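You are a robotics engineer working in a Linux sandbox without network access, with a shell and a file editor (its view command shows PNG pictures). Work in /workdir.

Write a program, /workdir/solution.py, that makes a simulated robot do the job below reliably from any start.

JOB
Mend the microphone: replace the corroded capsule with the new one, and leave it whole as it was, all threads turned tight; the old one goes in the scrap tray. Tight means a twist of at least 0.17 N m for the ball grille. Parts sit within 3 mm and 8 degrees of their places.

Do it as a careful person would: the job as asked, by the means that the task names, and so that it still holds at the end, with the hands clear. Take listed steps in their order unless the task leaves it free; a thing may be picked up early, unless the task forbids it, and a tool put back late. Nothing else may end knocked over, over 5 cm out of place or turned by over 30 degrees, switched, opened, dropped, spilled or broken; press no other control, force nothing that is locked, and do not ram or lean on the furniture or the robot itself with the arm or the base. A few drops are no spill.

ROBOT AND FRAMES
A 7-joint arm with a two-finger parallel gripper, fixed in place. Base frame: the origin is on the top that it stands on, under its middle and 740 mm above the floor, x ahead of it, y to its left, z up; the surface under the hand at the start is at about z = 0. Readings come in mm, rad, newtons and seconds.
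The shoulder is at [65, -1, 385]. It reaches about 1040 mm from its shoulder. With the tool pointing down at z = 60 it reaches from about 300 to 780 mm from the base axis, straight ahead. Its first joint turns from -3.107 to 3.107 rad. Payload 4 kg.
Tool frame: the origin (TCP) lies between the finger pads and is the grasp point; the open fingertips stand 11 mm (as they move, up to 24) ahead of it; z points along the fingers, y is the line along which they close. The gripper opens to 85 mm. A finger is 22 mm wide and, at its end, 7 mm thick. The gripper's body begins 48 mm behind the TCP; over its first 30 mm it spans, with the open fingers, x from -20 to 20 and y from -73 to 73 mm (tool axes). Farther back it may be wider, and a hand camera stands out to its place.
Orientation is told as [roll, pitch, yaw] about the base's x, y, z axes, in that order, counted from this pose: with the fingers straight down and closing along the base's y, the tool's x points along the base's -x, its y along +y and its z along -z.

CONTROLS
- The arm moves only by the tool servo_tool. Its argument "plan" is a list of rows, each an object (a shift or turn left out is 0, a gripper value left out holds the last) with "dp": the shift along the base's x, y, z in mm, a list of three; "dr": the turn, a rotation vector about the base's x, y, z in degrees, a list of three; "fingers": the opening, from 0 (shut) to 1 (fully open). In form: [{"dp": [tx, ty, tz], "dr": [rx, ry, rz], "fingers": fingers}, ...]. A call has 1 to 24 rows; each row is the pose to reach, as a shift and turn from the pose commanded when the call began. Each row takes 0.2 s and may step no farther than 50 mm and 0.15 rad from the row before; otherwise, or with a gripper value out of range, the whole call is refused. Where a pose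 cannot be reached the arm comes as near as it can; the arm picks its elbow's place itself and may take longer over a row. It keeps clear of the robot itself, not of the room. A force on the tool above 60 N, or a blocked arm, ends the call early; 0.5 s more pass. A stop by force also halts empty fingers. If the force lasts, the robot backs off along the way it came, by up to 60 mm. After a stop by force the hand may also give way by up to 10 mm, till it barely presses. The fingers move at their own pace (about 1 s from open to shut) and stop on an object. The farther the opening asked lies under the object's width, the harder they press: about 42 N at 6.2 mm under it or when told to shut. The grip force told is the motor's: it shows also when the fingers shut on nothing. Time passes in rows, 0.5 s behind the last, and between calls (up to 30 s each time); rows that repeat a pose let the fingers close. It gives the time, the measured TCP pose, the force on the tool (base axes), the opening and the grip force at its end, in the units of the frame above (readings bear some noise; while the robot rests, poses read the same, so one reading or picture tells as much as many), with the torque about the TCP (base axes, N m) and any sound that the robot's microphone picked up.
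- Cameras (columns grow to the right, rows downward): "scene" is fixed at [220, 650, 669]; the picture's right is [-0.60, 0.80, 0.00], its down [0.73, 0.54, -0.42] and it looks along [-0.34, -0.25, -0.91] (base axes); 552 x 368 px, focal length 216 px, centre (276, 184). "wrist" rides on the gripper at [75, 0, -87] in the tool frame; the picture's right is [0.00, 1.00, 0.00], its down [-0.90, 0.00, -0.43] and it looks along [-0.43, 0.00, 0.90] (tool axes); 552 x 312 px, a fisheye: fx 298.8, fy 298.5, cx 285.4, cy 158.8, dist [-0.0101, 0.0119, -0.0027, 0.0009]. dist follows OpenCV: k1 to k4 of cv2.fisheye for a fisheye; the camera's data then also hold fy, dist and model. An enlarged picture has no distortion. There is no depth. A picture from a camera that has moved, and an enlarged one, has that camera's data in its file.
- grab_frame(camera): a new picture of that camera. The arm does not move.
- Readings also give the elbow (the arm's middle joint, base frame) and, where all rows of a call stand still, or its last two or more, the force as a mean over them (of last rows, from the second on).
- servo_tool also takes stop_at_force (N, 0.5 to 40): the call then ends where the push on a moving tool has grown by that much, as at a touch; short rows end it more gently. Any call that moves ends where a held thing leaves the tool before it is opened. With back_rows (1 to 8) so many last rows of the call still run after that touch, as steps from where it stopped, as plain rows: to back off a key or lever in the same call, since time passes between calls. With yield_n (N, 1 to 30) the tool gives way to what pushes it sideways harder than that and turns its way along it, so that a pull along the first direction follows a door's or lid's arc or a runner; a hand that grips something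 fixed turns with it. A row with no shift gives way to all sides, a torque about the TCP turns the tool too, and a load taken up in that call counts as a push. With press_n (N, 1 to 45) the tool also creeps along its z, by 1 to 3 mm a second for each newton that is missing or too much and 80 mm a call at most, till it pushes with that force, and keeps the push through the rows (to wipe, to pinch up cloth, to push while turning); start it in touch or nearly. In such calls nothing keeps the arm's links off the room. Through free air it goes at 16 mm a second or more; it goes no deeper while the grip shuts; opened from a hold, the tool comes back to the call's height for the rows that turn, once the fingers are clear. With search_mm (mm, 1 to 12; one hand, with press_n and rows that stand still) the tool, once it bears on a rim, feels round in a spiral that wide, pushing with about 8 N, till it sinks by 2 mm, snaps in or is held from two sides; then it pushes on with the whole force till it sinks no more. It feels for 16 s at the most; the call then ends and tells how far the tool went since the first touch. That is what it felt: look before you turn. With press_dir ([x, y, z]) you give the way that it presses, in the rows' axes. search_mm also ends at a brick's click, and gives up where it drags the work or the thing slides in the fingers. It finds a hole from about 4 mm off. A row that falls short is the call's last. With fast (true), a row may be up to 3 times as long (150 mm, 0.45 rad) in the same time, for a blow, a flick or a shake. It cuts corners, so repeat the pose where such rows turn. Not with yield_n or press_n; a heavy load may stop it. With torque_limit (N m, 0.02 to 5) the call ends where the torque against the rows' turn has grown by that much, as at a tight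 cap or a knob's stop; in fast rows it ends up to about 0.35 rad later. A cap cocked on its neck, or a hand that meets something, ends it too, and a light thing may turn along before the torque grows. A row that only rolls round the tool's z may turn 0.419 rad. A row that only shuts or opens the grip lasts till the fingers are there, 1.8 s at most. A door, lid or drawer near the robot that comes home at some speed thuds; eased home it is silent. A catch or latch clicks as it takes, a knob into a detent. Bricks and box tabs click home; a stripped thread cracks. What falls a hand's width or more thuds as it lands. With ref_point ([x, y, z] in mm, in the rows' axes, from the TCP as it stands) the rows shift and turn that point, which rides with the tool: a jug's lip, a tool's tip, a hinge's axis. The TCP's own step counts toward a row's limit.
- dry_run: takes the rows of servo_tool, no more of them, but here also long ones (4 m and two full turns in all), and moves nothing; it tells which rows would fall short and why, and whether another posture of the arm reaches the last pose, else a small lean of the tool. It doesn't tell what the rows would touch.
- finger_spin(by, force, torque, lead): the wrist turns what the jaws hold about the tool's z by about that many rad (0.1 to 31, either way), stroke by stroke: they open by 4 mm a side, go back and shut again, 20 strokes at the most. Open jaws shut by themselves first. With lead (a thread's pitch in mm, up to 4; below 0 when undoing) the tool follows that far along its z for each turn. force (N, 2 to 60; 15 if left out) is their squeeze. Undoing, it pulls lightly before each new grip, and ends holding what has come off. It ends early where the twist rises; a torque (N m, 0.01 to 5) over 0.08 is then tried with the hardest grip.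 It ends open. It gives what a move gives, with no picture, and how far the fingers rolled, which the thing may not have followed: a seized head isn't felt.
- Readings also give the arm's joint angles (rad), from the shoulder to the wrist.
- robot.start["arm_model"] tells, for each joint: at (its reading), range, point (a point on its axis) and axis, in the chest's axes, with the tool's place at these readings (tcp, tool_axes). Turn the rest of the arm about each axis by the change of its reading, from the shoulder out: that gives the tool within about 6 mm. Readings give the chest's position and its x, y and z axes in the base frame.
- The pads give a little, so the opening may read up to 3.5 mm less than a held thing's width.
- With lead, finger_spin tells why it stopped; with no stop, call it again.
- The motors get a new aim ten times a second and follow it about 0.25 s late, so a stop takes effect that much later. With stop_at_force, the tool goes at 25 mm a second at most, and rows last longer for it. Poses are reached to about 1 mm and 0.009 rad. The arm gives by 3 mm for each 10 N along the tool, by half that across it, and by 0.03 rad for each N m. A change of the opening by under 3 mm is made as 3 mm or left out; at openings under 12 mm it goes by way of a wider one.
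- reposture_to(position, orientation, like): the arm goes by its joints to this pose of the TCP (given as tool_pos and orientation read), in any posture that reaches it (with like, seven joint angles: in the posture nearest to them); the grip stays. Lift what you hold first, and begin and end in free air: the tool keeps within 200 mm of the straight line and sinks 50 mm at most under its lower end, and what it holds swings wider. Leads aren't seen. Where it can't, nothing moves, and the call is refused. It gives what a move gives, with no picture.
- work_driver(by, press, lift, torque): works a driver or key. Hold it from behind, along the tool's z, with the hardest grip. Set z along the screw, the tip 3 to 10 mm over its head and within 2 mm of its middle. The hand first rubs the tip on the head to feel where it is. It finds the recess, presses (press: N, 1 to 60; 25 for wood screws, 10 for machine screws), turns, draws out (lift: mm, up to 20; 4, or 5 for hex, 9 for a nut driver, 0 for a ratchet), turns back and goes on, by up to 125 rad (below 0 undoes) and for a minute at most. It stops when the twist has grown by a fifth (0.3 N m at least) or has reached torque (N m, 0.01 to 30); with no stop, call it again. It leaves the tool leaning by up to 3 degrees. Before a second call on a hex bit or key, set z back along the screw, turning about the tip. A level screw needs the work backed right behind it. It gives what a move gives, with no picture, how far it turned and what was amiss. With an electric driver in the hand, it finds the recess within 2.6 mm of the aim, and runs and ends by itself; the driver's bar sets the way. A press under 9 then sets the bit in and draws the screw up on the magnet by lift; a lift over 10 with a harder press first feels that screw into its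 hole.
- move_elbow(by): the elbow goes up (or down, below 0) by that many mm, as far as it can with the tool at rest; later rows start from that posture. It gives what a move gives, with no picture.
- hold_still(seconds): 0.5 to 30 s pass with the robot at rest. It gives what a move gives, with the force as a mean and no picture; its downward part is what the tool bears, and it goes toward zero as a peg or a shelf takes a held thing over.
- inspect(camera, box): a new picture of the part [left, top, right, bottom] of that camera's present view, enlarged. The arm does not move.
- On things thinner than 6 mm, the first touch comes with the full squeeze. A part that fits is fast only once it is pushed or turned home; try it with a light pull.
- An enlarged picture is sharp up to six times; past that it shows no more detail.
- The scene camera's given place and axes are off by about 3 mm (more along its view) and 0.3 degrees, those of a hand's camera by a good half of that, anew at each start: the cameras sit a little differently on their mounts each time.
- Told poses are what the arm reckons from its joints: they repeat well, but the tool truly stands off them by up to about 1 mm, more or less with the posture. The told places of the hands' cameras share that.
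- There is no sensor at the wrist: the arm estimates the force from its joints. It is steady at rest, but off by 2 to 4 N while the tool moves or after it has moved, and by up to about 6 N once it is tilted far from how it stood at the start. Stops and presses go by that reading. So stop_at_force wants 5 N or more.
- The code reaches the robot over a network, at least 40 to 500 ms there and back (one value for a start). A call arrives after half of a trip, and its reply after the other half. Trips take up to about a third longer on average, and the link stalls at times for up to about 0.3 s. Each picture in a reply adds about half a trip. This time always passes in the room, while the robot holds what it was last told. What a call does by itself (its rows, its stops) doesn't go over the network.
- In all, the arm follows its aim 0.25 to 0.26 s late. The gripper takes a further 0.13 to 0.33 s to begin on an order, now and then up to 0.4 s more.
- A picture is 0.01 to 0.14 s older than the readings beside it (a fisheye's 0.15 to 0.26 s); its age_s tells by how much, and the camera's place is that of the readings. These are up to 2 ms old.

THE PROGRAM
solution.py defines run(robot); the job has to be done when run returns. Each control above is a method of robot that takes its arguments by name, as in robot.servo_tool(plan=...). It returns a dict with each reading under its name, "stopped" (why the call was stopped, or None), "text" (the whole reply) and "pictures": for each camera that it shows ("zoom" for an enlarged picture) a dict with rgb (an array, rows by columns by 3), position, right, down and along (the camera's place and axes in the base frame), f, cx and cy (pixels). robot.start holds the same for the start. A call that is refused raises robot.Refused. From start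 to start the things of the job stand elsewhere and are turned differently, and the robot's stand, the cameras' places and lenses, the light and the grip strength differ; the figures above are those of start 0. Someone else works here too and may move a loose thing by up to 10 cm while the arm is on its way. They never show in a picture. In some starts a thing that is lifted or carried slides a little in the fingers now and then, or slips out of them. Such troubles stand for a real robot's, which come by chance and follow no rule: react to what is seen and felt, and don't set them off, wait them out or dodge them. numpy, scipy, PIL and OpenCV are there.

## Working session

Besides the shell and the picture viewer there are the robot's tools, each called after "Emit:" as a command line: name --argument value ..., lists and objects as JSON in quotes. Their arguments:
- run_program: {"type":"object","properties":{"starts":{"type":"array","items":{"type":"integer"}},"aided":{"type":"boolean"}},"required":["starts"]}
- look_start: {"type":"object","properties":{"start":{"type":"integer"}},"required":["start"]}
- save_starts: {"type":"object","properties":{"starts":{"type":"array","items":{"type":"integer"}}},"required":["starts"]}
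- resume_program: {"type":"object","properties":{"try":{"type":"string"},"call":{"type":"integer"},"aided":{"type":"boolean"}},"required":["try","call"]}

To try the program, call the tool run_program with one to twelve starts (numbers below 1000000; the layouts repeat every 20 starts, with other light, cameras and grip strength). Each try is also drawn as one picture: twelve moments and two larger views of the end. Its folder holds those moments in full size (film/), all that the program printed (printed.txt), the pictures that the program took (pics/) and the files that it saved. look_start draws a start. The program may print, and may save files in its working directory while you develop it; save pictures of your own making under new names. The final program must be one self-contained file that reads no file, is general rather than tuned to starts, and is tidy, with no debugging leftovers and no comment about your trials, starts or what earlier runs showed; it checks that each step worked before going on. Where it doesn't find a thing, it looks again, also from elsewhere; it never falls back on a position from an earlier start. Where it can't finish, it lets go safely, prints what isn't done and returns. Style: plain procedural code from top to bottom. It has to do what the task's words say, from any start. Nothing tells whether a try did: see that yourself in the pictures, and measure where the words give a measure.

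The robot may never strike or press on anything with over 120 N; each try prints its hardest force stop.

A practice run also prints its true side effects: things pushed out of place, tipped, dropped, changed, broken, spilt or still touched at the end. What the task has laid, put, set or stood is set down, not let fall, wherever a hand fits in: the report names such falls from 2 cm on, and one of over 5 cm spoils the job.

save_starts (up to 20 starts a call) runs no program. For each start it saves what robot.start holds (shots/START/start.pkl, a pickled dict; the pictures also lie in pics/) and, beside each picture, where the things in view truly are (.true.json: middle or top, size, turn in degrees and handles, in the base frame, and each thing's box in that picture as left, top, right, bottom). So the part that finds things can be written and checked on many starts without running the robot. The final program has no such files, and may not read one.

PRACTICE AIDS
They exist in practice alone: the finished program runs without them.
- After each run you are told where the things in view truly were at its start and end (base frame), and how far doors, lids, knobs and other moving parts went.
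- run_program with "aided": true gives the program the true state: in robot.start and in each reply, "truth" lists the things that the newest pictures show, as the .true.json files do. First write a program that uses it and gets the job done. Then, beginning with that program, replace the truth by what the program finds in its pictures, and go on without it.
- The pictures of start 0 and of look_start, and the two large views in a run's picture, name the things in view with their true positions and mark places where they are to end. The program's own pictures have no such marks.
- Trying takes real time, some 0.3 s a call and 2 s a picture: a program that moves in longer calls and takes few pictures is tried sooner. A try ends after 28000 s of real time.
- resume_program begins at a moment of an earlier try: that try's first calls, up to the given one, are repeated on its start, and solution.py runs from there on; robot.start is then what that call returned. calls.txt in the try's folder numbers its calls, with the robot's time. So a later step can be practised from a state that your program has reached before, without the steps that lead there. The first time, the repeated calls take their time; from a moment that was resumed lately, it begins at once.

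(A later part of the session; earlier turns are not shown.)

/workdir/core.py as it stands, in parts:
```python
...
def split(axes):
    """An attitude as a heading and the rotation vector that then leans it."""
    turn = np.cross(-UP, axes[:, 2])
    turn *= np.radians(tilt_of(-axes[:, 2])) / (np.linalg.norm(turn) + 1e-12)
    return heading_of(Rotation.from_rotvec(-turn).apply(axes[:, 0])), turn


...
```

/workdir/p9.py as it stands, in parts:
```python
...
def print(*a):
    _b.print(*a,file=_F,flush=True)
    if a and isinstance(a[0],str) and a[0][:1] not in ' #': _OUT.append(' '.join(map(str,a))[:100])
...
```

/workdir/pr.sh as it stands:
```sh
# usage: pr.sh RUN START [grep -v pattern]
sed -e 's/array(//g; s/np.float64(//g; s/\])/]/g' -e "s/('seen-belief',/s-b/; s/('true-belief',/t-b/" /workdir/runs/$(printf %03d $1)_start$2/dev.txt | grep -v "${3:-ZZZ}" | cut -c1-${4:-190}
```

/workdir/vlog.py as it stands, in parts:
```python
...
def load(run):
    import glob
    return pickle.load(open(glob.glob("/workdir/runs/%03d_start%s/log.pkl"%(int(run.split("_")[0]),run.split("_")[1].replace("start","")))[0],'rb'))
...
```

```bash
cd /workdir && grep -h "REFUSED\|robot's body" runs/040_start1/dev.txt runs/042_start20/dev.txt runs/024_start9/printed.txt runs/026_start9/printed.txt runs/028_start3/printed.txt runs/031_start9/printed.txt | cut -c1-220; ls runs/042_start36/pics | head; cat runs/042_start36/pics/000_scene.json
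```

```text
   #128 dry would fall short: row 9 (row 9: the arm would meet the robot's body; short by 104.0 mm and 0.0 rad; another posture of the arm reaches the last pose)
   #570 dry would fall short: row 9, 10, 11, 12 (row 9: the arm would meet the robot's body; short by 49.0 mm and 0.122 rad; no clear posture reaches the last pose from here)
   REFUSED reposture_to it found no way there; nothing moved
   REFUSED reposture_to it found no way there; nothing moved
   REFUSED reposture_to it found no way there; nothing moved
   REFUSED reposture_to it found no way there; nothing moved
   REFUSED reposture_to it found no way there; nothing moved
   REFUSED reposture_to it found no way there; nothing moved
   REFUSED reposture_to it found no way there; nothing moved
   REFUSED reposture_to it found no way there; nothing moved
   REFUSED reposture_to it found no way there; nothing moved
   REFUSED reposture_to it found no way there; nothing moved
   REFUSED reposture_to it found no way there; nothing moved
   REFUSED reposture_to it found no way there; nothing moved
   REFUSED reposture_to it found no way there; nothing moved
   REFUSED reposture_to it found no way there; nothing moved
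   REFUSED reposture_to it found no way there; nothing moved
   REFUSED reposture_to it found no way there; nothing moved
   REFUSED reposture_to it found no way there; nothing moved
   REFUSED reposture_to it found no way there; nothing moved
   REFUSED reposture_to it found no way there; nothing moved
   REFUSED reposture_to it found no way there; nothing moved
   REFUSED reposture_to it found no way there; nothing moved
   REFUSED reposture_to it found no way there; nothing moved
   REFUSED reposture_to it found no way there; nothing moved
   REFUSED reposture_to it found no way there; nothing moved
   REFUSED reposture_to it found no way there; nothing moved
   REFUSED reposture_to it found no way there; nothing moved
   REFUSED reposture_to it found no way there; nothing moved
   REFUSED reposture_to it found no way there; nothing moved
   REFUSED reposture_to it found no way there; nothing moved
   REFUSED reposture_to it found no way there; nothing moved
   REFUSED reposture_to it found no way there; nothing moved
   REFUSED reposture_to it found no way there; nothing moved
   REFUSED reposture_to it found no way there; nothing moved
   REFUSED reposture_to it found no way there; nothing moved
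   REFUSED reposture_to it found no way there; nothing moved
   REFUSED reposture_to it found no way there; nothing moved
   REFUSED reposture_to it found no way there; nothing moved
   REFUSED reposture_to it found no way there; nothing moved
   REFUSED reposture_to it found no way there; nothing moved
   REFUSED reposture_to it found no way there; nothing moved
   REFUSED reposture_to it found no way there; nothing moved
   REFUSED reposture_to it found no way there; nothing moved
   REFUSED reposture_to it found no way there; nothing moved
   REFUSED reposture_to it found no way there; nothing moved
   REFUSED reposture_to it found no way there; nothing moved
   REFUSED reposture_to it found no way there; nothing moved
   REFUSED reposture_to it found no way there; nothing moved
   REFUSED reposture_to it found no way there; nothing moved
   REFUSED reposture_to it found no way there; nothing moved
   REFUSED reposture_to it found no way there; nothing moved
   REFUSED reposture_to it found no way there; nothing moved
   REFUSED reposture_to it found no way there; nothing moved
   REFUSED reposture_to it found no way there; nothing moved
   REFUSED reposture_to it found no way there; nothing moved
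   REFUSED reposture_to it found no way there; nothing moved
   REFUSED reposture_to it found no way there; nothing moved
   REFUSED reposture_to it found no way there; nothing moved
   REFUSED reposture_to it found no way there; nothing moved
   REFUSED reposture_to it found no way there; nothing moved
   REFUSED reposture_to it found no way there; nothing moved
   REFUSED reposture_to it found no way there; nothing moved
   REFUSED reposture_to it found no way there; nothing moved
   REFUSED reposture_to it found no way there; nothing moved
   REFUSED reposture_to it found no way there; nothing moved
   REFUSED reposture_to it found no way there; nothing moved
   REFUSED reposture_to it found no way there; nothing moved
   REFUSED reposture_to it found no way there; nothing moved
   REFUSED reposture_to it found no way there; nothing moved
   REFUSED reposture_to it found no way there; nothing moved
   REFUSED reposture_to it found no way there; nothing moved
   REFUSED reposture_to it found no way there; nothing moved
   REFUSED reposture_to it found no way there; nothing moved
   REFUSED reposture_to it found no way there; nothing moved
   REFUSED reposture_to it found no way there; nothing moved
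   REFUSED reposture_to it found no way there; nothing moved
   REFUSED reposture_to it found no way there; nothing moved
   REFUSED reposture_to it found no way there; nothing moved
   REFUSED reposture_to it found no way there; nothing moved
   REFUSED reposture_to it found no way there; nothing moved
   REFUSED reposture_to it found no way there; nothing moved
   REFUSED reposture_to it found no way there; nothing moved
   REFUSED reposture_to it found no way there; nothing moved
   REFUSED reposture_to it found no way there; nothing moved
   REFUSED reposture_to it found no way there; nothing moved
   REFUSED reposture_to it found no way there; nothing moved
   REFUSED reposture_to it found no way there; nothing moved
   REFUSED reposture_to it found no way there; nothing moved
   REFUSED reposture_to it found no way there; nothing moved
   REFUSED reposture_to it found no way there; nothing moved
   REFUSED reposture_to it found no way there; nothing moved
   REFUSED reposture_to it found no way there; nothing moved
   REFUSED reposture_to it found no way there; nothing moved
   REFUSED reposture_to it found no way there; nothing moved
   REFUSED reposture_to it found no way there; nothing moved
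   REFUSED reposture_to it found no way there; nothing moved
   REFUSED reposture_to it found no way there; nothing moved
   REFUSED reposture_to it found no way there; nothing moved
   REFUSED reposture_to it found no way there; nothing moved
   REFUSED reposture_to it found no way there; nothing moved
   REFUSED reposture_to it found no way there; nothing moved
   REFUSED reposture_to it found no way there; nothing moved
   REFUSED reposture_to it found no way there; nothing moved
   REFUSED reposture_to it found no way there; nothing moved
   REFUSED reposture_to it found no way there; nothing moved
   REFUSED reposture_to it found no way there; nothing moved
   REFUSED reposture_to it found no way there; nothing moved
   REFUSED reposture_to it found no way there; nothing moved
   REFUSED reposture_to it found no way there; nothing moved
   REFUSED reposture_to it found no way there; nothing moved
   REFUSED reposture_to it found no way there; nothing moved
   REFUSED reposture_to it found no way there; nothing moved
   REFUSED reposture_to it found no way there; nothing moved
   REFUSED reposture_to it found no way there; nothing moved
   REFUSED reposture_to it found no way there; nothing moved
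   REFUSED reposture_to it found no way there; nothing moved
   REFUSED reposture_to it found no way there; nothing moved
   REFUSED reposture_to it found no way there; nothing moved
   REFUSED reposture_to it found no way there; nothing moved
   REFUSED reposture_to it found no way there; nothing moved
   REFUSED reposture_to it found no way there; nothing moved
   REFUSED reposture_to it found no way there; nothing moved
   REFUSED reposture_to it found no way there; nothing moved
   REFUSED reposture_to it found no way there; nothing moved
   REFUSED reposture_to it found no way there; nothing moved
   REFUSED reposture_to it found no way there; nothing moved
   REFUSED reposture_to it found no way there; nothing moved
   REFUSED reposture_to it found no way there; nothing moved
   REFUSED reposture_to it found no way there; nothing moved
   REFUSED reposture_to it found no way there; nothing moved
   REFUSED reposture_to it found no way there; nothing moved
   REFUSED reposture_to it found no way there; nothing moved
   REFUSED reposture_to it found no way there; nothing moved
   REFUSED reposture_to it found no way there; nothing moved
   REFUSED reposture_to it found no way there; nothing moved
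   REFUSED reposture_to it found no way there; nothing moved
   REFUSED reposture_to it found no way there; nothing moved
   REFUSED reposture_to it found no way there; nothing moved
   REFUSED reposture_to it found no way there; nothing moved
   REFUSED reposture_to it found no way there; nothing moved
   REFUSED reposture_to it found no way there; nothing moved
   REFUSED reposture_to it found no way there; nothing moved
   REFUSED reposture_to it found no way there; nothing moved
   REFUSED reposture_to it found no way there; nothing moved
   REFUSED reposture_to it found no way there; nothing moved
   REFUSED reposture_to it found no way there; nothing moved
   REFUSED reposture_to it found no way there; nothing moved
   REFUSED reposture_to it found no way there; nothing moved
   REFUSED reposture_to it found no way there; nothing moved
   REFUSED reposture_to it found no way there; nothing moved
   REFUSED reposture_to it found no way there; nothing moved
   REFUSED reposture_to it found no way there; nothing moved
   REFUSED reposture_to it found no way there; nothing moved
   REFUSED reposture_to it found no way there; nothing moved
   REFUSED reposture_to it found no way there; nothing moved
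   REFUSED reposture_to it found no way there; nothing moved
   REFUSED reposture_to it found no way there; nothing moved
   REFUSED reposture_to it found no way there; nothing moved
   REFUSED reposture_to it found no way there; nothing moved
   REFUSED reposture_to it found no way there; nothing moved
   REFUSED reposture_to it found no way there; nothing moved
460 428 would fall short: row 6, 7, 8, 9 (row 6: the arm would meet the robot's body; short by 27.0 mm and 0.0 rad; another posture of the arm reaches the last pose)
400 500 would fall short: row 7, 8, 9 (row 7: the arm would meet the robot's body; short by 13.0 mm and 0.0 rad; another posture of the arm reaches the last pose)
330 640 would fall short: row 1, 2, 3, 4, 5, 6, 7, 8, 9 (row 1: the arm would meet the robot's body; short by 83.0 mm and 0.0 rad; another posture of the arm reaches the last pose)
420 600 would fall short: row 1, 2, 3, 4, 5, 6, 7, 8, 9 (row 1: the arm would meet the robot's body; short by 6.0 mm and 0.0 rad; another posture of the arm reaches the last pose)
150 (-65, 138) would fall short: row 6, 7, 8, 9, 10, 11, 12, 13, 14, 15, 16, 17, 18, 19 (row 6: the arm would meet the robot's body; short by 5.0 mm and 0.0 rad; no clear posture reaches the last pose from here)
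150 (-65, 200) would fall short: row 5, 6, 7, 8, 9, 10, 11, 12, 13, 14, 15, 16, 17, 18, 19 (row 5: the arm would meet the robot's body; short by 19.0 mm and 0.0 rad; no clear posture reaches the last pose from here)
150 (-20, 138) would fall short: row 7, 8, 9, 10, 11, 12, 13, 14, 15, 16, 17, 18, 19 (row 7: the arm would meet the robot's body; short by 26.0 mm and 0.0 rad; another posture of the arm reaches the last pose)
150 (-120, 138) would fall short: row 7, 8, 9, 10, 11, 12, 13, 14, 15, 16, 17, 18, 19 (row 7: the arm would meet the robot's body; short by 14.0 mm and 0.0 rad; no clear posture reaches the last pose from here)
170 (-65, 138) would fall short: row 6, 7, 8, 9, 10, 11, 12, 13, 14, 15, 16, 17, 18, 19 (row 6: the arm would meet the robot's body; short by 5.0 mm and 0.0 rad; no clear posture reaches the last pose from here)
170 (-65, 200) would fall short: row 5, 6, 7, 8, 9, 10, 11, 12, 13, 14, 15, 16, 17, 18, 19 (row 5: the arm would meet the robot's body; short by 16.0 mm and 0.0 rad; no clear posture reaches the last pose from here)
170 (-20, 138) would fall short: row 7, 8, 9, 10, 11, 12, 13, 14, 15, 16, 17, 18, 19 (row 7: the arm would meet the robot's body; short by 26.0 mm and 0.0 rad; another posture of the arm reaches the last pose)
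170 (-120, 138) would fall short: row 6, 7, 8, 9, 10, 11, 12, 13, 14, 15, 16, 17, 18, 19 (row 6: the arm would meet the robot's body; short by 19.0 mm and 0.0 rad; no clear posture reaches the last pose from here)
   REFUSED reposture_to it found no way there; nothing moved
000_scene.json
000_scene.png
000_wrist.json
000_wrist.png
022_zoom.json
022_zoom.png
024_wrist.json
024_wrist.png
027_wrist.json
027_wrist.png
{"position": [50.0, 500.0, 829.0], "right": [-0.1905, 0.9817, 0.0], "down": [0.9557, 0.1855, -0.2286], "along": [-0.2244, -0.0435, -0.9735], "f": 263.3, "cx": 276.0, "cy": 184.0, "age_s": 0.077}
```

```bash
cd /workdir && cat > /tmp/cams.py <<'EOF'
import pickle,glob,json,numpy as np,os
np.set_printoptions(precision=2,suppress=True,linewidth=200)
rows=[]
for d in sorted(glob.glob('shots/*'),key=lambda s:(int(s.split('/')[1])%20,int(s.split('/')[1]))):
    s=pickle.load(open(d+'/start.pkl','rb')); n=int(d.split('/')[1])
    cam=np.array(s['pictures']['scene']['position'])
    mic=None
    for f in glob.glob(d+'/pics/*.true.json'):
        t=json.load(open(f)); t=t if isinstance(t,list) else t.get('things',t)
        for x in t:
            if isinstance(x,dict) and x.get('name')=='ball grille': mic=np.array(x['centre'])
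    S=np.array([60,0,385.])
    b=lambda p:np.degrees(np.arctan2(p[1],p[0]-60)); r=lambda p:np.hypot(p[1],p[0]-60)
    print(n,'cam',cam.round(),'b %.0f r %.0f'%(b(cam),r(cam)),'| mic',mic,('b %.0f r %.0f'%(b(mic),r(mic)) if mic is not None else ''),'| tcp',np.array(s['tool_pos']).round(),'b %.0f'%b(s['tool_pos']),np.array(s['joint angles']))
EOF
python3 /tmp/cams.py; grep -c REFUSED runs/*/printed.txt runs/*/dev.txt | grep -v ":0"
```

```text
0 cam [220. 650. 669.] b 76 r 669 | mic [100. 570. 145.] b 86 r 571 | tcp [101. 448. 397.] b 85 [ 1.46  0.35 -0.02  1.46  0.01  1.33  1.66]
20 cam [ 50. 650. 669.] b 91 r 650 | mic [100. 570. 145.] b 86 r 571 | tcp [148. 450. 386.] b 79 [ 1.31  0.38 -0.1   1.45  0.04  1.31  1.73]
1 cam [ 400. -650.  669.] b -62 r 734 | mic [580.   0. 145.] b 0 r 520 | tcp [542. 145. 384.] b 17 [-0.14  0.6  -0.78  1.27  0.41  1.43  2.53]
21 cam [  50. -500.  829.] b -91 r 500 | mic [580.   0. 145.] b 0 r 520 | tcp [458.  34. 399.] b 5 [-0.68  0.43 -1.11  1.59  0.4   1.37  2.66]
2 cam [ 50. 650. 669.] b 91 r 650 | mic [509. 226. 145.] b 27 r 503 | tcp [451.  87. 418.] b 13 [-0.55  0.43 -1.14  1.54  0.39  1.43  2.53]
22 cam [220. 500. 829.] b 72 r 525 | mic [509. 226. 145.] b 27 r 503 | tcp [ 534. -104.  354.] b -12 [ 0.32  0.56  0.9   1.46 -0.44  1.34 -2.54]
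3 cam [ 50. 500. 829.] b 91 r 500 | mic [100. 570. 145.] b 86 r 571 | tcp [332. 317. 372.] b 49 [ 0.81  0.3  -0.06  1.62  0.02  1.23  2.26]
4 cam [220. 650. 829.] b 76 r 669 | mic [150. 570. 145.] b 81 r 577 | tcp [-92. 365. 451.] b 113 [ 1.25  0.34 -1.    1.47  0.28  1.49  0.89]
5 cam [220. 650. 829.] b 76 r 669 | mic [150. 520. 145.] b 80 r 528 | tcp [  8. 460. 350.] b 96 [ 1.62  0.41 -0.08  1.52  0.04  1.21  1.43]
6 cam [220. 650. 669.] b 76 r 669 | mic [200. 570. 145.] b 76 r 587 | tcp [430. 333. 377.] b 42 [ 0.68  0.47 -0.07  1.33  0.04  1.34  2.38]
7 cam [220. 500. 669.] b 72 r 525 | mic [200. 570. 145.] b 76 r 587 | tcp [ -2. 376. 443.] b 99 [ 1.7   0.17 -0.04  1.55  0.01  1.42  1.4 ]
8 cam [220. 650. 829.] b 76 r 669 | mic [150. 570. 145.] b 81 r 577 | tcp [414. 199. 410.] b 29 [ 0.04  0.3  -0.64  1.55  0.18  1.35  2.45]
9 cam [ 50. 500. 829.] b 91 r 500 | mic [100. 570. 145.] b 86 r 571 | tcp [-196.  385.  428.] b 124 [ 2.59  0.41  0.68  1.35 -0.25  1.47  1.22]
10 cam [400. 500. 669.] b 56 r 605 | mic [200. 520. 145.] b 75 r 539 | tcp [258. 382. 362.] b 63 [ 1.02  0.33 -0.1   1.6   0.03  1.21  2.02]
11 cam [220. 650. 829.] b 76 r 669 | mic [368. 297. 145.] b 44 r 428 | tcp [174. 426. 385.] b 75 [ 1.23  0.34 -0.11  1.51  0.04  1.29  1.8 ]
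12 cam [ 400. -650.  669.] b -62 r 734 | mic [580. 200. 145.] b 21 r 557 | tcp [339. 311. 378.] b 48 [ 0.79  0.29 -0.06  1.61  0.02  1.24  2.29]
13 cam [ 50. 500. 669.] b 91 r 500 | mic [150. 570. 145.] b 81 r 577 | tcp [382. 183. 404.] b 30 [-0.09  0.23 -0.74  1.67  0.16  1.3   2.45]
14 cam [220. 650. 669.] b 76 r 669 | mic [403. 332. 145.] b 44 r 477 | tcp [ 89. 476. 396.] b 87 [ 1.55  0.41  0.06  1.37 -0.03  1.36  1.66]
15 cam [ 400. -650.  669.] b -62 r 734 | mic [580. 200. 145.] b 21 r 557 | tcp [248. 387. 355.] b 64 [ 1.03  0.34 -0.12  1.61  0.04  1.19  1.98]
16 cam [ 50. 500. 829.] b 91 r 500 | mic [ 50. 570. 145.] b 91 r 570 | tcp [237. 393. 450.] b 66 [ 1.2   0.28  0.08  1.38 -0.02  1.48  2.02]
36 cam [ 50. 500. 829.] b 91 r 500 | mic [ 50. 570. 145.] b 91 r 570 | tcp [-192.  324.  405.] b 128 [ 2.44  0.25  0.28  1.57 -0.07  1.32  0.99]
56 cam [220. 500. 669.] b 72 r 525 | mic [ 50. 570. 145.] b 91 r 570 | tcp [-103.  414.  438.] b 111 [ 1.59  0.37 -0.52  1.36  0.18  1.46  1.04]
76 cam [ 50. 650. 829.] b 91 r 650 | mic [ 50. 570. 145.] b 91 r 570 | tcp [ 58. 456. 384.] b 90 [ 1.51  0.38 -0.09  1.47  0.03  1.3   1.54]
96 cam [ 50. 500. 669.] b 91 r 500 | mic [ 50. 570. 145.] b 91 r 570 | tcp [144. 405. 398.] b 78 [ 1.31  0.27 -0.07  1.57  0.02  1.3   1.76]
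116 cam [ 50. 650. 669.] b 91 r 650 | mic [ 50. 570. 145.] b 91 r 570 | tcp [195. 416. 434.] b 72 [ 1.24  0.3  -0.02  1.4   0.01  1.43  1.88]
136 cam [ 50. 650. 669.] b 91 r 650 | mic [ 50. 570. 145.] b 91 r 570 | tcp [189. 428. 401.] b 73 [ 1.24  0.34 -0.04  1.45  0.02  1.35  1.85]
156 cam [ 50. 650. 669.] b 91 r 650 | mic [ 50. 570. 145.] b 91 r 570 | tcp [  6. 448. 393.] b 97 [ 1.63  0.36 -0.09  1.46  0.03  1.32  1.43]
17 cam [220. 500. 829.] b 72 r 525 | mic [150. 470. 145.] b 79 r 479 | tcp [-122.  356.  404.] b 117 [ 1.37  0.36 -0.94  1.58  0.3   1.35  0.8 ]
18 cam [220. 500. 829.] b 72 r 525 | mic [200. 570. 145.] b 76 r 587 | tcp [454. 263. 367.] b 34 [ 0.33  0.46 -0.4   1.43  0.18  1.29  2.4 ]
19 cam [220. 650. 669.] b 76 r 669 | mic [100. 520. 145.] b 86 r 522 | tcp [-28. 461. 421.] b 101 [ 1.71  0.39 -0.07  1.33  0.03  1.43  1.36]
runs/024_start9/printed.txt:160
runs/031_start9/printed.txt:1
runs/042_start36/dev.txt:6
```

```bash
cd /workdir && python3 -c "
from PIL import Image
ims=[Image.open(f'shots/{s}/pics/000_scene.png') for s in (36,1,12,21)]
W=Image.new('RGB',(552*2,368*2))
for i,m in enumerate(ims): W.paste(m,(552*(i%2),368*(i//2)))
W.save('/tmp/v.png')"; cat kin.py | head -60; python3 -c "
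import pickle;s=pickle.load(open('/workdir/shots/36/start.pkl','rb'));print(s.keys());print(s['text'][:1500]); print(s['arm_model'])"
```

```text
UPPER_ARM, FOREARM = 420.8, 314.3
def forward(q):
    turn = Rotation.from_euler("ZY", q[:2])
    p = SHOULDER + turn.apply(UP * UPPER_ARM)
    turn = turn * Rotation.from_euler("ZY", [-q[2], q[3]])
    p = p + turn.apply(UP * FOREARM)
    turn = turn * Rotation.from_euler("ZYZ", [-q[4], q[5], np.pi - q[6]])
    return p + turn.apply(UP * WRIST_BACK), turn.as_matrix()
def posture(p, axes):
    wrist = p - axes[:, 2] * WRIST_BACK - SHOULDER
    cosine = (wrist @ wrist - UPPER_ARM ** 2 - FOREARM ** 2) / (2 * UPPER_ARM * FOREARM)
    elbow = np.arccos(np.clip(cosine, -1, 1))
    swing = np.arctan2(wrist[1], wrist[0])
    pitch = np.arctan2(np.hypot(wrist[0], wrist[1]), wrist[2]) - np.arctan2(FOREARM * np.sin(elbow), UPPER_ARM + FOREARM * np.cos(elbow))
    a, b, c = (Rotation.from_euler("ZY", [swing, pitch + elbow]).inv() * Rotation.from_matrix(axes)).as_euler("ZYZ", degrees=True)
    wrists = np.radians(wrap(np.array([[-a, b, 180 - c], [180 - a, -b, -c]])))
    return np.array([swing, pitch, 0, elbow, *min(wrists, key=lambda w: max(abs(w[0]), abs(w[2])))])
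dict_keys(['stopped', 'text', 'clock', 'tool_pos', 'orientation', 'force', 'wrist_torque', 'gripper_width', 'grip_force', 'joint angles', 'elbow', 'chest position', 'chest axes', 'pictures', 'arm_model'])
clock: 0.0
tool_pos: [-191.8, 323.7, 405.2]
orientation: [0.0, 0.0, 0.0]
force: [0.0, 0.0, 0.0]
wrist_torque: [0.0, 0.0, 0.0]
gripper_width: 85.3
grip_force: 0.0
joint angles: [2.443, 0.253, 0.281, 1.574, -0.072, 1.325, 0.988]
elbow: [-17.9, 73.0, 791.9]
chest position: [-0.0, 0.1, 385.0]
chest axes: [[1.0, 0.0004, 0.0], [-0.0004, 1.0, 0.0], [0.0, 0.0, 1.0]]
{'at': [2.44364, 0.25255, 0.28152, 1.57499, -0.07191, 1.32401, 0.98873], 'range': [[-3.05433, 3.05433], [-2.19911, 2.19911], [-3.05433, 3.05433], [0.03491, 2.53073], [-3.05433, 3.05433], [-2.04204, 2.04204], [-3.05433, 3.05433]], 'point': [[60.0, 0.0, -128.3], [63.5, 4.1, 0.0], [27.3, 42.8, 203.7], [-18.2, 73.0, 407.0], [-134.6, 238.2, 355.7], [-191.3, 323.9, 329.9], [-191.5, 323.8, 162.4]], 'axis': [[0.0, 0.0, 1.0], [-0.6427, -0.7662, 0.0], [0.1914, -0.1606, -0.9683], [-0.8235, -0.5631, -0.0694], [0.5333, -0.81, 0.244], [-0.8353, -0.5498, 0.0003], [0.0004, 0.0, 1.0]], 'slides': [False, False, False, False, False, False, False], 'tcp': [-191.6, 323.8, 20.4], 'tool_axes': [[-1.0, -0.0001, 0.0004], [-0.0001, 1.0, 0.0], [-0.0004, 0.0, -1.0]]}
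```

View /tmp/v.png

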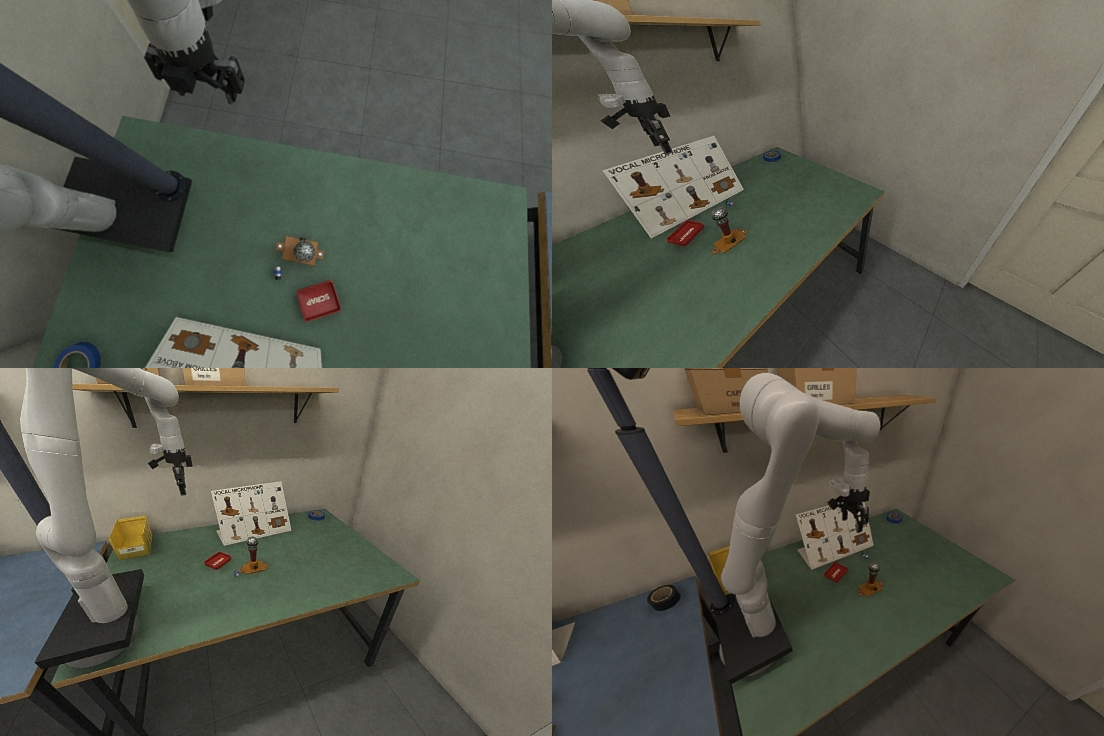

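```bash
cd /workdir && cat > /tmp/mast.py <<'EOF'
import pickle,numpy as np
np.set_printoptions(precision=0,suppress=True)
def ray(s,u,v):
    p=pickle.load(open(f'shots/{s}/start.pkl','rb'))['pictures']['scene']
    d=np.array(p['along'])+np.array(p['right'])*(u-p['cx'])/p['f']+np.array(p['down'])*(v-p['cy'])/p['f']
    return np.array(p['position']),d/np.linalg.norm(d)
def tri(obs):
    A=0;b=0
    for o in obs:
        p,d=ray(*o);M=np.eye(3)-np.outer(d,d);A=A+M;b=b+M@p
    return np.linalg.solve(A,b)
foot=tri([(36,172,186),(21,722-552,607-368)]);print('foot',foot)
for u,v in ((630-552,430-368),(597-552,370-368),(635-552,378-368)):
    p,d=ray(21,u,v); t=((foot-p)[:2]@d[:2])/(d[:2]@d[:2]); print(p+t*d)
EOF
python3 /tmp/mast.py; cat runs/031_start9/printed.txt | head -20 | cut -c1-200; sh pr.sh 40 9 | head -8; grep -h -m6 reposture runs/0[34]*_start{4,9,17,19,29,39}/dev.txt | cut -c1-170 | head -30
```

```text
foot [-58. 173.  87.]
[-55. 173. 726.]
[-57. 173. 826.]
[ -4. 177. 813.]
   REFUSED reposture_to it found no way there; nothing moved
   #2 t7 reposture_to  |   [-331.1, 239.8, 1041.2] [-0.6, 2.0, 0.2] 85.3
   #3 t10 reposture_to  |   [100.7, 455.4, 1041.6] [-0.3, 2.4, -1.0] 85.3
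   #4 t14 reposture_to  |   [104.9, 504.9, 366.2] [0.2, 1.0, 1.5] 85.3
   calib [ 98.9 570.    0. ] [-0.8 -0.5 -0. ] [-0.2 -0.2 -0.1] 9
   tray [121.3 821.6   0. ]
   cand new capsule [([189.0, 660.0, 12.0], 180, 90)]
#23 t43 take_off [] q [ 1.2  0.9 -0.4  1.1  0.4  1.2  2.2]
   top#27 grille [ 99.  569.7 144.5] tilt 0.5 sh 0.97 | true ([100.0, 570.0, 145.0], 0)
   #34 t138 finger_spin  |  -12.758 [99.7, 570.2, 150.7] [1.1, 0.9, 0.9] 64.0
   #35 t176 finger_spin it has come off its thread and is still held |  -6.283 [100.5, 569.3, 157.8] [0.0, 0.2, -1.8] 51.2
   held#37 grille w 51.2 ('seen-belief', array([ 1. , -0.1,  0.9]), 'turn 0.0') ('true-belief', array([ 0.7, -0.7,  0.2]), 'tilt', 1, 1)
#37 t178 set_down [] q [ 1.1  1.  -1.   1.3  0.8  1.2  2.8]
   spot [-26. 535.   0.] 99 0 6.8
   held#44 grille w 51.2 ('seen-belief', array([ 0. , -0.1,  0.5]), 'turn 0.0') ('true-belief', array([ 0.7,  0.9, -1.9]), 'tilt', 0, 0)
#48 t196 take_off [] q [ 1.6  1.  -0.2  1.5  0.2  0.7 -0.2]
   top#52 filter [ 99.4 570.7 143.4] tilt 0.2 sh 1.00 | true ([100.0, 570.0, 143.0], 0)
   held#60 filter w 32.5 ('seen-belief', array([ 0.5, -0.1,  1.2]), 'turn 0.0') ('true-belief', array([0.1, 0.5, 0.7]), 'tilt', 0, 0)
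#60 t211 set_down [] q [ 1.4  0.8 -0.2  1.3  0.2  1.  -0.1]
   spot [229. 550.   0.] 73 0 6.8
   #1 t2 reposture_to  |   [95.1, 506.0, 366.8] [0.5, -0.3, 0.0] 85.2
   #1430 t2541 reposture_to  |   [93.6, 505.9, 366.6] [0.8, 1.3, -1.7] 40.0
   #1 t2 reposture_to  |   [94.8, 506.2, 366.6] [1.4, -0.6, 1.0] 85.2
   #1 t2 reposture_to  |   [98.3, 505.4, 366.7] [-0.4, 0.3, 0.3] 85.3
   #214 t438 reposture_to  |   [100.2, 504.8, 366.9] [-2.0, -0.1, -2.4] 16.0sed: can't read /workdir/runs/040_start9/dev.txt: No such file or directory
grep: runs/0[34]*_start4/dev.txt: No such file or directory
grep: runs/0[34]*_start9/dev.txt: No such file or directory
grep: runs/0[34]*_start17/dev.txt: No such file or directory
grep: runs/0[34]*_start19/dev.txt: No such file or directory
```

Emit:
save_starts --starts '[1016,1036,1056,1076,1096,1116,1136,1156,1176,1196,1216,1236,1256,1276,1296,1316,1336,1356,1376,1396]'

```text
shots/1016: start.pkl, pics/000_scene.true.json, pics/000_wrist.true.json
shots/1036: start.pkl, pics/000_scene.true.json, pics/000_wrist.true.json
shots/1056: start.pkl, pics/000_scene.true.json, pics/000_wrist.true.json
shots/1076: start.pkl, pics/000_scene.true.json, pics/000_wrist.true.json
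shots/1096: start.pkl, pics/000_scene.true.json, pics/000_wrist.true.json
shots/1116: start.pkl, pics/000_scene.true.json, pics/000_wrist.true.json
shots/1136: start.pkl, pics/000_scene.true.json, pics/000_wrist.true.json
shots/1156: start.pkl, pics/000_scene.true.json, pics/000_wrist.true.json
shots/1176: start.pkl, pics/000_scene.true.json, pics/000_wrist.true.json
shots/1196: start.pkl, pics/000_scene.true.json, pics/000_wrist.true.json
shots/1216: start.pkl, pics/000_scene.true.json, pics/000_wrist.true.json
shots/1236: start.pkl, pics/000_scene.true.json, pics/000_wrist.true.json
shots/1256: start.pkl, pics/000_scene.true.json, pics/000_wrist.true.json
shots/1276: start.pkl, pics/000_scene.true.json, pics/000_wrist.true.json
shots/1296: start.pkl, pics/000_scene.true.json, pics/000_wrist.true.json
shots/1316: start.pkl, pics/000_scene.true.json, pics/000_wrist.true.json
shots/1336: start.pkl, pics/000_scene.true.json, pics/000_wrist.true.json
shots/1356: start.pkl, pics/000_scene.true.json, pics/000_wrist.true.json
shots/1376: start.pkl, pics/000_scene.true.json, pics/000_wrist.true.json
shots/1396: start.pkl, pics/000_scene.true.json, pics/000_wrist.true.json
```

Emit:
save_starts --starts '[1000,1020,1040,1060,1080,1003,1023,1043,1063,1083,1009,1029,1049,1069,1089,1019,1039,1059,1079,1099]'

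```text
shots/1000: start.pkl, pics/000_scene.true.json, pics/000_wrist.true.json
shots/1020: start.pkl, pics/000_scene.true.json, pics/000_wrist.true.json
shots/1040: start.pkl, pics/000_scene.true.json, pics/000_wrist.true.json
shots/1060: start.pkl, pics/000_scene.true.json, pics/000_wrist.true.json
shots/1080: start.pkl, pics/000_scene.true.json, pics/000_wrist.true.json
shots/1003: start.pkl, pics/000_scene.true.json, pics/000_wrist.true.json
shots/1023: start.pkl, pics/000_scene.true.json, pics/000_wrist.true.json
shots/1043: start.pkl, pics/000_scene.true.json, pics/000_wrist.true.json
shots/1063: start.pkl, pics/000_scene.true.json, pics/000_wrist.true.json
shots/1083: start.pkl, pics/000_scene.true.json, pics/000_wrist.true.json
shots/1009: start.pkl, pics/000_scene.true.json, pics/000_wrist.true.json
shots/1029: start.pkl, pics/000_scene.true.json, pics/000_wrist.true.json
shots/1049: start.pkl, pics/000_scene.true.json, pics/000_wrist.true.json
shots/1069: start.pkl, pics/000_scene.true.json, pics/000_wrist.true.json
shots/1089: start.pkl, pics/000_scene.true.json, pics/000_wrist.true.json
shots/1019: start.pkl, pics/000_scene.true.json, pics/000_wrist.true.json
shots/1039: start.pkl, pics/000_scene.true.json, pics/000_wrist.true.json
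shots/1059: start.pkl, pics/000_scene.true.json, pics/000_wrist.true.json
shots/1079: start.pkl, pics/000_scene.true.json, pics/000_wrist.true.json
shots/1099: start.pkl, pics/000_scene.true.json, pics/000_wrist.true.json
```

Emit:
save_starts --starts '[1004,1024,1044,1005,1025,1045,1008,1028,1048,1013,1033,1053,1017,1037,1057,1007,1027,1018,1038,1010]'

```text
shots/1004: start.pkl, pics/000_scene.true.json, pics/000_wrist.true.json
shots/1024: start.pkl, pics/000_scene.true.json, pics/000_wrist.true.json
shots/1044: start.pkl, pics/000_scene.true.json, pics/000_wrist.true.json
shots/1005: start.pkl, pics/000_scene.true.json, pics/000_wrist.true.json
shots/1025: start.pkl, pics/000_scene.true.json, pics/000_wrist.true.json
shots/1045: start.pkl, pics/000_scene.true.json, pics/000_wrist.true.json
shots/1008: start.pkl, pics/000_scene.true.json, pics/000_wrist.true.json
shots/1028: start.pkl, pics/000_scene.true.json, pics/000_wrist.true.json
shots/1048: start.pkl, pics/000_scene.true.json, pics/000_wrist.true.json
shots/1013: start.pkl, pics/000_scene.true.json, pics/000_wrist.true.json
shots/1033: start.pkl, pics/000_scene.true.json, pics/000_wrist.true.json
shots/1053: start.pkl, pics/000_scene.true.json, pics/000_wrist.true.json
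shots/1017: start.pkl, pics/000_scene.true.json, pics/000_wrist.true.json
shots/1037: start.pkl, pics/000_scene.true.json, pics/000_wrist.true.json
shots/1057: start.pkl, pics/000_scene.true.json, pics/000_wrist.true.json
shots/1007: start.pkl, pics/000_scene.true.json, pics/000_wrist.true.json
shots/1027: start.pkl, pics/000_scene.true.json, pics/000_wrist.true.json
shots/1018: start.pkl, pics/000_scene.true.json, pics/000_wrist.true.json
shots/1038: start.pkl, pics/000_scene.true.json, pics/000_wrist.true.json
shots/1010: start.pkl, pics/000_scene.true.json, pics/000_wrist.true.json
```

Emit:
save_starts --starts '[1001,1021,1041,1061,1081,1002,1022,1042,1011,1031,1051,1071,1012,1032,1014,1034,1054,1015,1035,1006]'

```text
shots/1001: start.pkl, pics/000_scene.true.json, pics/000_wrist.true.json
shots/1021: start.pkl, pics/000_scene.true.json, pics/000_wrist.true.json
shots/1041: start.pkl, pics/000_scene.true.json, pics/000_wrist.true.json
shots/1061: start.pkl, pics/000_scene.true.json, pics/000_wrist.true.json
shots/1081: start.pkl, pics/000_scene.true.json, pics/000_wrist.true.json
shots/1002: start.pkl, pics/000_scene.true.json, pics/000_wrist.true.json
shots/1022: start.pkl, pics/000_scene.true.json, pics/000_wrist.true.json
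shots/1042: start.pkl, pics/000_scene.true.json, pics/000_wrist.true.json
shots/1011: start.pkl, pics/000_scene.true.json, pics/000_wrist.true.json
shots/1031: start.pkl, pics/000_scene.true.json, pics/000_wrist.true.json
shots/1051: start.pkl, pics/000_scene.true.json, pics/000_wrist.true.json
shots/1071: start.pkl, pics/000_scene.true.json, pics/000_wrist.true.json
shots/1012: start.pkl, pics/000_scene.true.json, pics/000_wrist.true.json
shots/1032: start.pkl, pics/000_scene.true.json, pics/000_wrist.true.json
shots/1014: start.pkl, pics/000_scene.true.json, pics/000_wrist.true.json
shots/1034: start.pkl, pics/000_scene.true.json, pics/000_wrist.true.json
shots/1054: start.pkl, pics/000_scene.true.json, pics/000_wrist.true.json
shots/1015: start.pkl, pics/000_scene.true.json, pics/000_wrist.true.json
shots/1035: start.pkl, pics/000_scene.true.json, pics/000_wrist.true.json
shots/1006: start.pkl, pics/000_scene.true.json, pics/000_wrist.true.json
```

```bash
cd /workdir && python3 /tmp/cams.py | awk '$1>=1000' | sed -e 's/cam.*| mic/mic/' | cut -c1-150
```

```text
1000 mic [100. 570. 145.] b 86 r 571 | tcp [ 39. 375. 436.] b 93 [ 1.3   0.18 -0.39  1.57  0.07  1.41  1.44]
1020 mic [100. 570. 145.] b 86 r 571 | tcp [250. 386. 451.] b 64 [ 1.16  0.28  0.07  1.38 -0.02  1.48  2.05]
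1040 mic [100. 570. 145.] b 86 r 571 | tcp [ 76. 368. 445.] b 88 [ 1.51  0.14 -0.02  1.58  0.    1.42  1.61]
1060 mic [100. 570. 145.] b 86 r 571 | tcp [348. 300. 375.] b 46 [ 0.75  0.29 -0.07  1.62  0.02  1.23  2.32]
1080 mic [100. 570. 145.] b 86 r 571 | tcp [389. 245. 457.] b 37 [ 0.34  0.26 -0.4   1.42  0.1   1.49  2.4 ]
1001 mic [580.   0. 145.] b 0 r 520 | tcp [264. 268. 445.] b 53 [ 0.93  0.06  0.01  1.67 -0.    1.41  2.23]
1021 mic [580.   0. 145.] b 0 r 520 | tcp [361. 286. 362.] b 44 [ 0.63  0.3  -0.17  1.65  0.05  1.19  2.33]
1041 mic [580.   0. 145.] b 0 r 520 | tcp [474. 266. 419.] b 33 [ 0.38  0.46 -0.31  1.24  0.14  1.46  2.46]
1061 mic [580.   0. 145.] b 0 r 520 | tcp [ 422. -342.  436.] b -43 [-0.59  0.46  0.28  1.18 -0.12  1.52 -2.29]
1081 mic [580.   0. 145.] b 0 r 520 | tcp [271. 328. 326.] b 57 [ 0.91  0.28 -0.11  1.8   0.04  1.06  2.11]
1002 mic [509. 226. 145.] b 27 r 503 | tcp [512. 182. 441.] b 22 [-0.01  0.51 -0.71  1.18  0.32  1.56  2.51]
1022 mic [509. 226. 145.] b 27 r 503 | tcp [167. 337. 451.] b 72 [ 1.24  0.1  -0.02  1.61  0.    1.43  1.88]
1042 mic [509. 226. 145.] b 27 r 503 | tcp [448. 273. 363.] b 35 [ 0.36  0.46 -0.38  1.44  0.17  1.28  2.38]
1003 mic [100. 570. 145.] b 86 r 571 | tcp [110. 447. 379.] b 84 [ 1.41  0.36 -0.07  1.5   0.03  1.28  1.66]
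1023 mic [100. 570. 145.] b 86 r 571 | tcp [296. 296. 350.] b 51 [ 0.81  0.23 -0.11  1.79  0.03  1.13  2.22]
1043 mic [100. 570. 145.] b 86 r 571 | tcp [225. 453. 389.] b 70 [ 1.25  0.43  0.06  1.36 -0.02  1.35  1.94]
1063 mic [100. 570. 145.] b 86 r 571 | tcp [ 68. 370. 441.] b 89 [ 1.53  0.14 -0.01  1.59  0.    1.41  1.59]
1083 mic [100. 570. 145.] b 86 r 571 | tcp [339. 355. 421.] b 52 [ 0.96  0.34  0.08  1.4  -0.03  1.41  2.27]
1004 mic [150. 570. 145.] b 81 r 577 | tcp [335. 315. 442.] b 49 [ 0.81  0.26 -0.05  1.44  0.01  1.44  2.28]
1024 mic [150. 570. 145.] b 81 r 577 | tcp [-10. 460. 405.] b 99 [ 1.73  0.38  0.01  1.39 -0.01  1.37  1.43]
1044 mic [150. 570. 145.] b 81 r 577 | tcp [190. 419. 436.] b 73 [ 1.28  0.3   0.02  1.39 -0.01  1.44  1.88]
1005 mic [150. 520. 145.] b 80 r 528 | tcp [-85. 452. 388.] b 108 [ 1.68  0.43 -0.31  1.38  0.13  1.35  1.15]
1025 mic [150. 520. 145.] b 80 r 528 | tcp [-189.  420.  379.] b 121 [ 1.69  0.55 -0.71  1.35  0.35  1.38  0.75]
1045 mic [150. 520. 145.] b 80 r 528 | tcp [-82. 453. 367.] b 107 [ 1.69  0.44 -0.28  1.44  0.12  1.28  1.17]
1006 mic [200. 570. 145.] b 76 r 587 | tcp [267. 374. 390.] b 61 [ 1.02  0.3  -0.05  1.54  0.02  1.29  2.06]
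1007 mic [200. 570. 145.] b 76 r 587 | tcp [429. 333. 405.] b 42 [ 0.69  0.46 -0.06  1.26  0.03  1.42  2.39]
1027 mic [200. 570. 145.] b 76 r 587 | tcp [-144.  348.  412.] b 120 [ 1.25  0.59 -1.42  1.54  0.59  1.51  0.45]
1008 mic [150. 570. 145.] b 81 r 577 | tcp [197. 415. 406.] b 72 [ 1.17  0.32 -0.11  1.47  0.04  1.35  1.86]
1028 mic [150. 570. 145.] b 81 r 577 | tcp [347. 302. 439.] b 47 [ 0.76  0.26 -0.06  1.46  0.02  1.43  2.32]
1048 mic [150. 570. 145.] b 81 r 577 | tcp [ 98. 418. 445.] b 85 [ 1.43  0.26 -0.06  1.43  0.02  1.46  1.65]
1009 mic [100. 570. 145.] b 86 r 571 | tcp [335. 396. 378.] b 55 [ 1.03  0.44  0.1   1.39 -0.04  1.32  2.22]
1029 mic [100. 570. 145.] b 86 r 571 | tcp [215. 407. 447.] b 69 [ 1.27  0.29  0.09  1.38 -0.03  1.47  1.97]
1049 mic [100. 570. 145.] b 86 r 571 | tcp [-132.  352.  432.] b 119 [ 1.35  0.38 -1.03  1.5   0.32  1.45  0.76]
1069 mic [100. 570. 145.] b 86 r 571 | tcp [-138.  439.  355.] b 114 [ 1.67  0.5  -0.52  1.43  0.25  1.28  0.94]
1089 mic [100. 570. 145.] b 86 r 571 | tcp [-192.  323.  373.] b 128 [ 2.52  0.28  0.38  1.65 -0.11  1.23  1.02]
1010 mic [200. 520. 145.] b 75 r 539 | tcp [418. 193. 396.] b 28 [ 0.01  0.32 -0.65  1.58  0.2   1.31  2.45]
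1011 mic [368. 297. 145.] b 44 r 428 | tcp [457. -10. 423.] b -2 [-2.32 -0.79 -1.33  1.54 -0.78  1.76 -2.24]
1031 mic [368. 297. 145.] b 44 r 428 | tcp [462. 261. 407.] b 33 [ 0.38  0.44 -0.3   1.32  0.13  1.41  2.46]
1051 mic [368. 297. 145.] b 44 r 428 | tcp [364. 276. 457.] b 42 [ 0.6   0.24 -0.17  1.42  0.04  1.48  2.37]
1071 mic [368. 297. 145.] b 44 r 428 | tcp [416. -55. 423.] b -9 [-2.33 -0.68 -1.33  1.64 -0.67  1.66 -2.15]
1012 mic [580. 200. 145.] b 21 r 557 | tcp [438.  95. 381.] b 14 [-0.47  0.37 -0.98  1.67  0.32  1.28  2.57]
1032 mic [580. 200. 145.] b 21 r 557 | tcp [ 442. -126.  420.] b -18 [ 0.02  0.23  0.44  1.57 -0.1   1.36 -2.72]
1013 mic [150. 570. 145.] b 81 r 577 | tcp [-192.  418.  376.] b 121 [ 1.68  0.56 -0.75  1.35  0.38  1.37  0.72]
1033 mic [150. 570. 145.] b 81 r 577 | tcp [329. 322. 427.] b 50 [ 0.83  0.27 -0.05  1.48  0.01  1.4   2.26]
1053 mic [150. 570. 145.] b 81 r 577 | tcp [345. 304. 439.] b 47 [ 0.77  0.26 -0.06  1.46  0.02  1.43  2.31]
1014 mic [403. 332. 145.] b 44 r 477 | tcp [233. 418. 430.] b 67 [ 1.21  0.34  0.05  1.36 -0.02  1.44  1.98]
1034 mic [403. 332. 145.] b 44 r 477 | tcp [164. 430. 411.] b 76 [ 1.26  0.33 -0.09  1.45  0.03  1.37  1.78]
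1054 mic [403. 332. 145.] b 44 r 477 | tcp [223. 402. 395.] b 68 [ 1.19  0.31  0.01  1.52 -0.    1.31  1.96]
1015 mic [580. 200. 145.] b 21 r 557 | tcp [447. 107. 456.] b 15 [-0.52  0.43 -1.21  1.43  0.41  1.55  2.47]
1035 mic [580. 200. 145.] b 21 r 557 | tcp [ 509. -190.  356.] b -23 [ 0.02  0.51  0.68  1.44 -0.32  1.31 -2.46]
1016 mic [ 50. 570. 145.] b 91 r 570 | tcp [ 45. 477. 381.] b 92 [ 1.65  0.42  0.08  1.4  -0.03  1.32  1.57]
1036 mic [ 50. 570. 145.] b 91 r 570 | tcp [219. 365. 372.] b 66 [ 1.1   0.25 -0.08  1.68  0.02  1.21  1.96]
1056 mic [ 50. 570. 145.] b 91 r 570 | tcp [294. 416. 379.] b 61 [ 0.99  0.43 -0.09  1.4   0.04  1.31  2.05]
1076 mic [ 50. 570. 145.] b 91 r 570 | tcp [132. 440. 430.] b 81 [ 1.46  0.33  0.08  1.39 -0.03  1.43  1.76]
1096 mic [ 50. 570. 145.] b 91 r 570 | tcp [-76. 453. 353.] b 107 [ 1.69  0.45 -0.26  1.47  0.12  1.24  1.18]
1116 mic [ 50. 570. 145.] b 91 r 570 | tcp [249. 387. 420.] b 64 [ 1.05  0.29 -0.08  1.46  0.02  1.38  2.01]
1136 mic [ 50. 570. 145.] b 91 r 570 | tcp [-153.  434.  396.] b 116 [ 1.63  0.51 -0.66  1.32  0.31  1.41  0.86]
1156 mic [ 50. 570. 145.] b 91 r 570 | tcp [ 73. 442. 381.] b 88 [ 1.5   0.35 -0.05  1.52  0.02  1.28  1.58]
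1176 mic [ 50. 570. 145.] b 91 r 570 | tcp [151. 403. 446.] b 77 [ 1.31  0.24 -0.05  1.45  0.01  1.45  1.79]
1196 mic [ 50. 570. 145.] b 91 r 570 | tcp [ 30. 375. 431.] b 95 [ 1.63  0.16 -0.02  1.6   0.    1.38  1.49]
1216 mic [ 50. 570. 145.] b 91 r 570 | tcp [234. 368. 371.] b 65 [ 1.06  0.28 -0.08  1.65  0.03  1.22  1.99]
1236 mic [ 50. 570. 145.] b 91 r 570 | tcp [290. 240. 382.] b 46 [ 0.74  0.09 -0.07  1.84  0.01  1.21  2.33]
1256 mic [ 50. 570. 145.] b 91 r 570 | tcp [ 49. 458. 350.] b 91 [ 1.52  0.41 -0.11  1.53  0.04  1.2   1.51]
1276 mic [ 50. 570. 145.] b 91 r 570 | tcp [ 47. 457. 416.] b 92 [ 1.63  0.36  0.05  1.39 -0.02  1.4   1.56]
1296 mic [ 50. 570. 145.] b 91 r 570 | tcp [242. 391. 388.] b 65 [ 1.12  0.31 -0.02  1.54  0.01  1.29  2.01]
1316 mic [ 50. 570. 145.] b 91 r 570 | tcp [294. 358. 449.] b 57 [ 1.05  0.27  0.09  1.4  -0.02  1.47  2.18]
1336 mic [ 50. 570. 145.] b 91 r 570 | tcp [ 73. 425. 430.] b 88 [ 1.5   0.28 -0.05  1.46  0.01  1.41  1.59]
1356 mic [ 50. 570. 145.] b 91 r 570 | tcp [-12. 459. 394.] b 99 [ 1.67  0.39 -0.07  1.41  0.03  1.34  1.39]
1376 mic [ 50. 570. 145.] b 91 r 570 | tcp [-216.  308.  419.] b 132 [ 2.34  0.25  0.06  1.52 -0.01  1.37  0.86]
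1396 mic [ 50. 570. 145.] b 91 r 570 | tcp [332. 318. 441.] b 49 [ 0.82  0.26 -0.05  1.45  0.01  1.44  2.27]
1017 mic [150. 470. 145.] b 79 r 479 | tcp [153. 434. 435.] b 78 [ 1.41  0.32  0.08  1.38 -0.02  1.44  1.81]
1037 mic [150. 470. 145.] b 79 r 479 | tcp [-51. 439. 405.] b 104 [ 1.69  0.36 -0.19  1.42  0.07  1.36  1.26]
1057 mic [150. 470. 145.] b 79 r 479 | tcp [299. 361. 372.] b 57 [ 0.93  0.33 -0.07  1.57  0.03  1.24  2.13]
1018 mic [200. 570. 145.] b 76 r 587 | tcp [394. 238. 440.] b 35 [ 0.28  0.27 -0.45  1.46  0.12  1.44  2.41]
1038 mic [200. 570. 145.] b 76 r 587 | tcp [441. 207. 411.] b 29 [ 0.07  0.37 -0.62  1.46  0.22  1.38  2.44]
1019 mic [100. 520. 145.] b 86 r 522 | tcp [-148.  435.  380.] b 116 [ 1.67  0.5  -0.56  1.37  0.26  1.35  0.91]
1039 mic [100. 520. 145.] b 86 r 522 | tcp [-60. 456. 359.] b 105 [ 1.68  0.44 -0.21  1.46  0.09  1.25  1.24]
1059 mic [100. 520. 145.] b 86 r 522 | tcp [-202.  412.  358.] b 122 [ 1.7   0.57 -0.75  1.39  0.39  1.33  0.68]
1079 mic [100. 520. 145.] b 86 r 522 | tcp [373. 268. 458.] b 41 [ 0.51  0.25 -0.27  1.41  0.07  1.49  2.37]
1099 mic [100. 520. 145.] b 86 r 522 | tcp [302. 346. 426.] b 55 [ 0.93  0.27 -0.04  1.47  0.01  1.4   2.17]
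```

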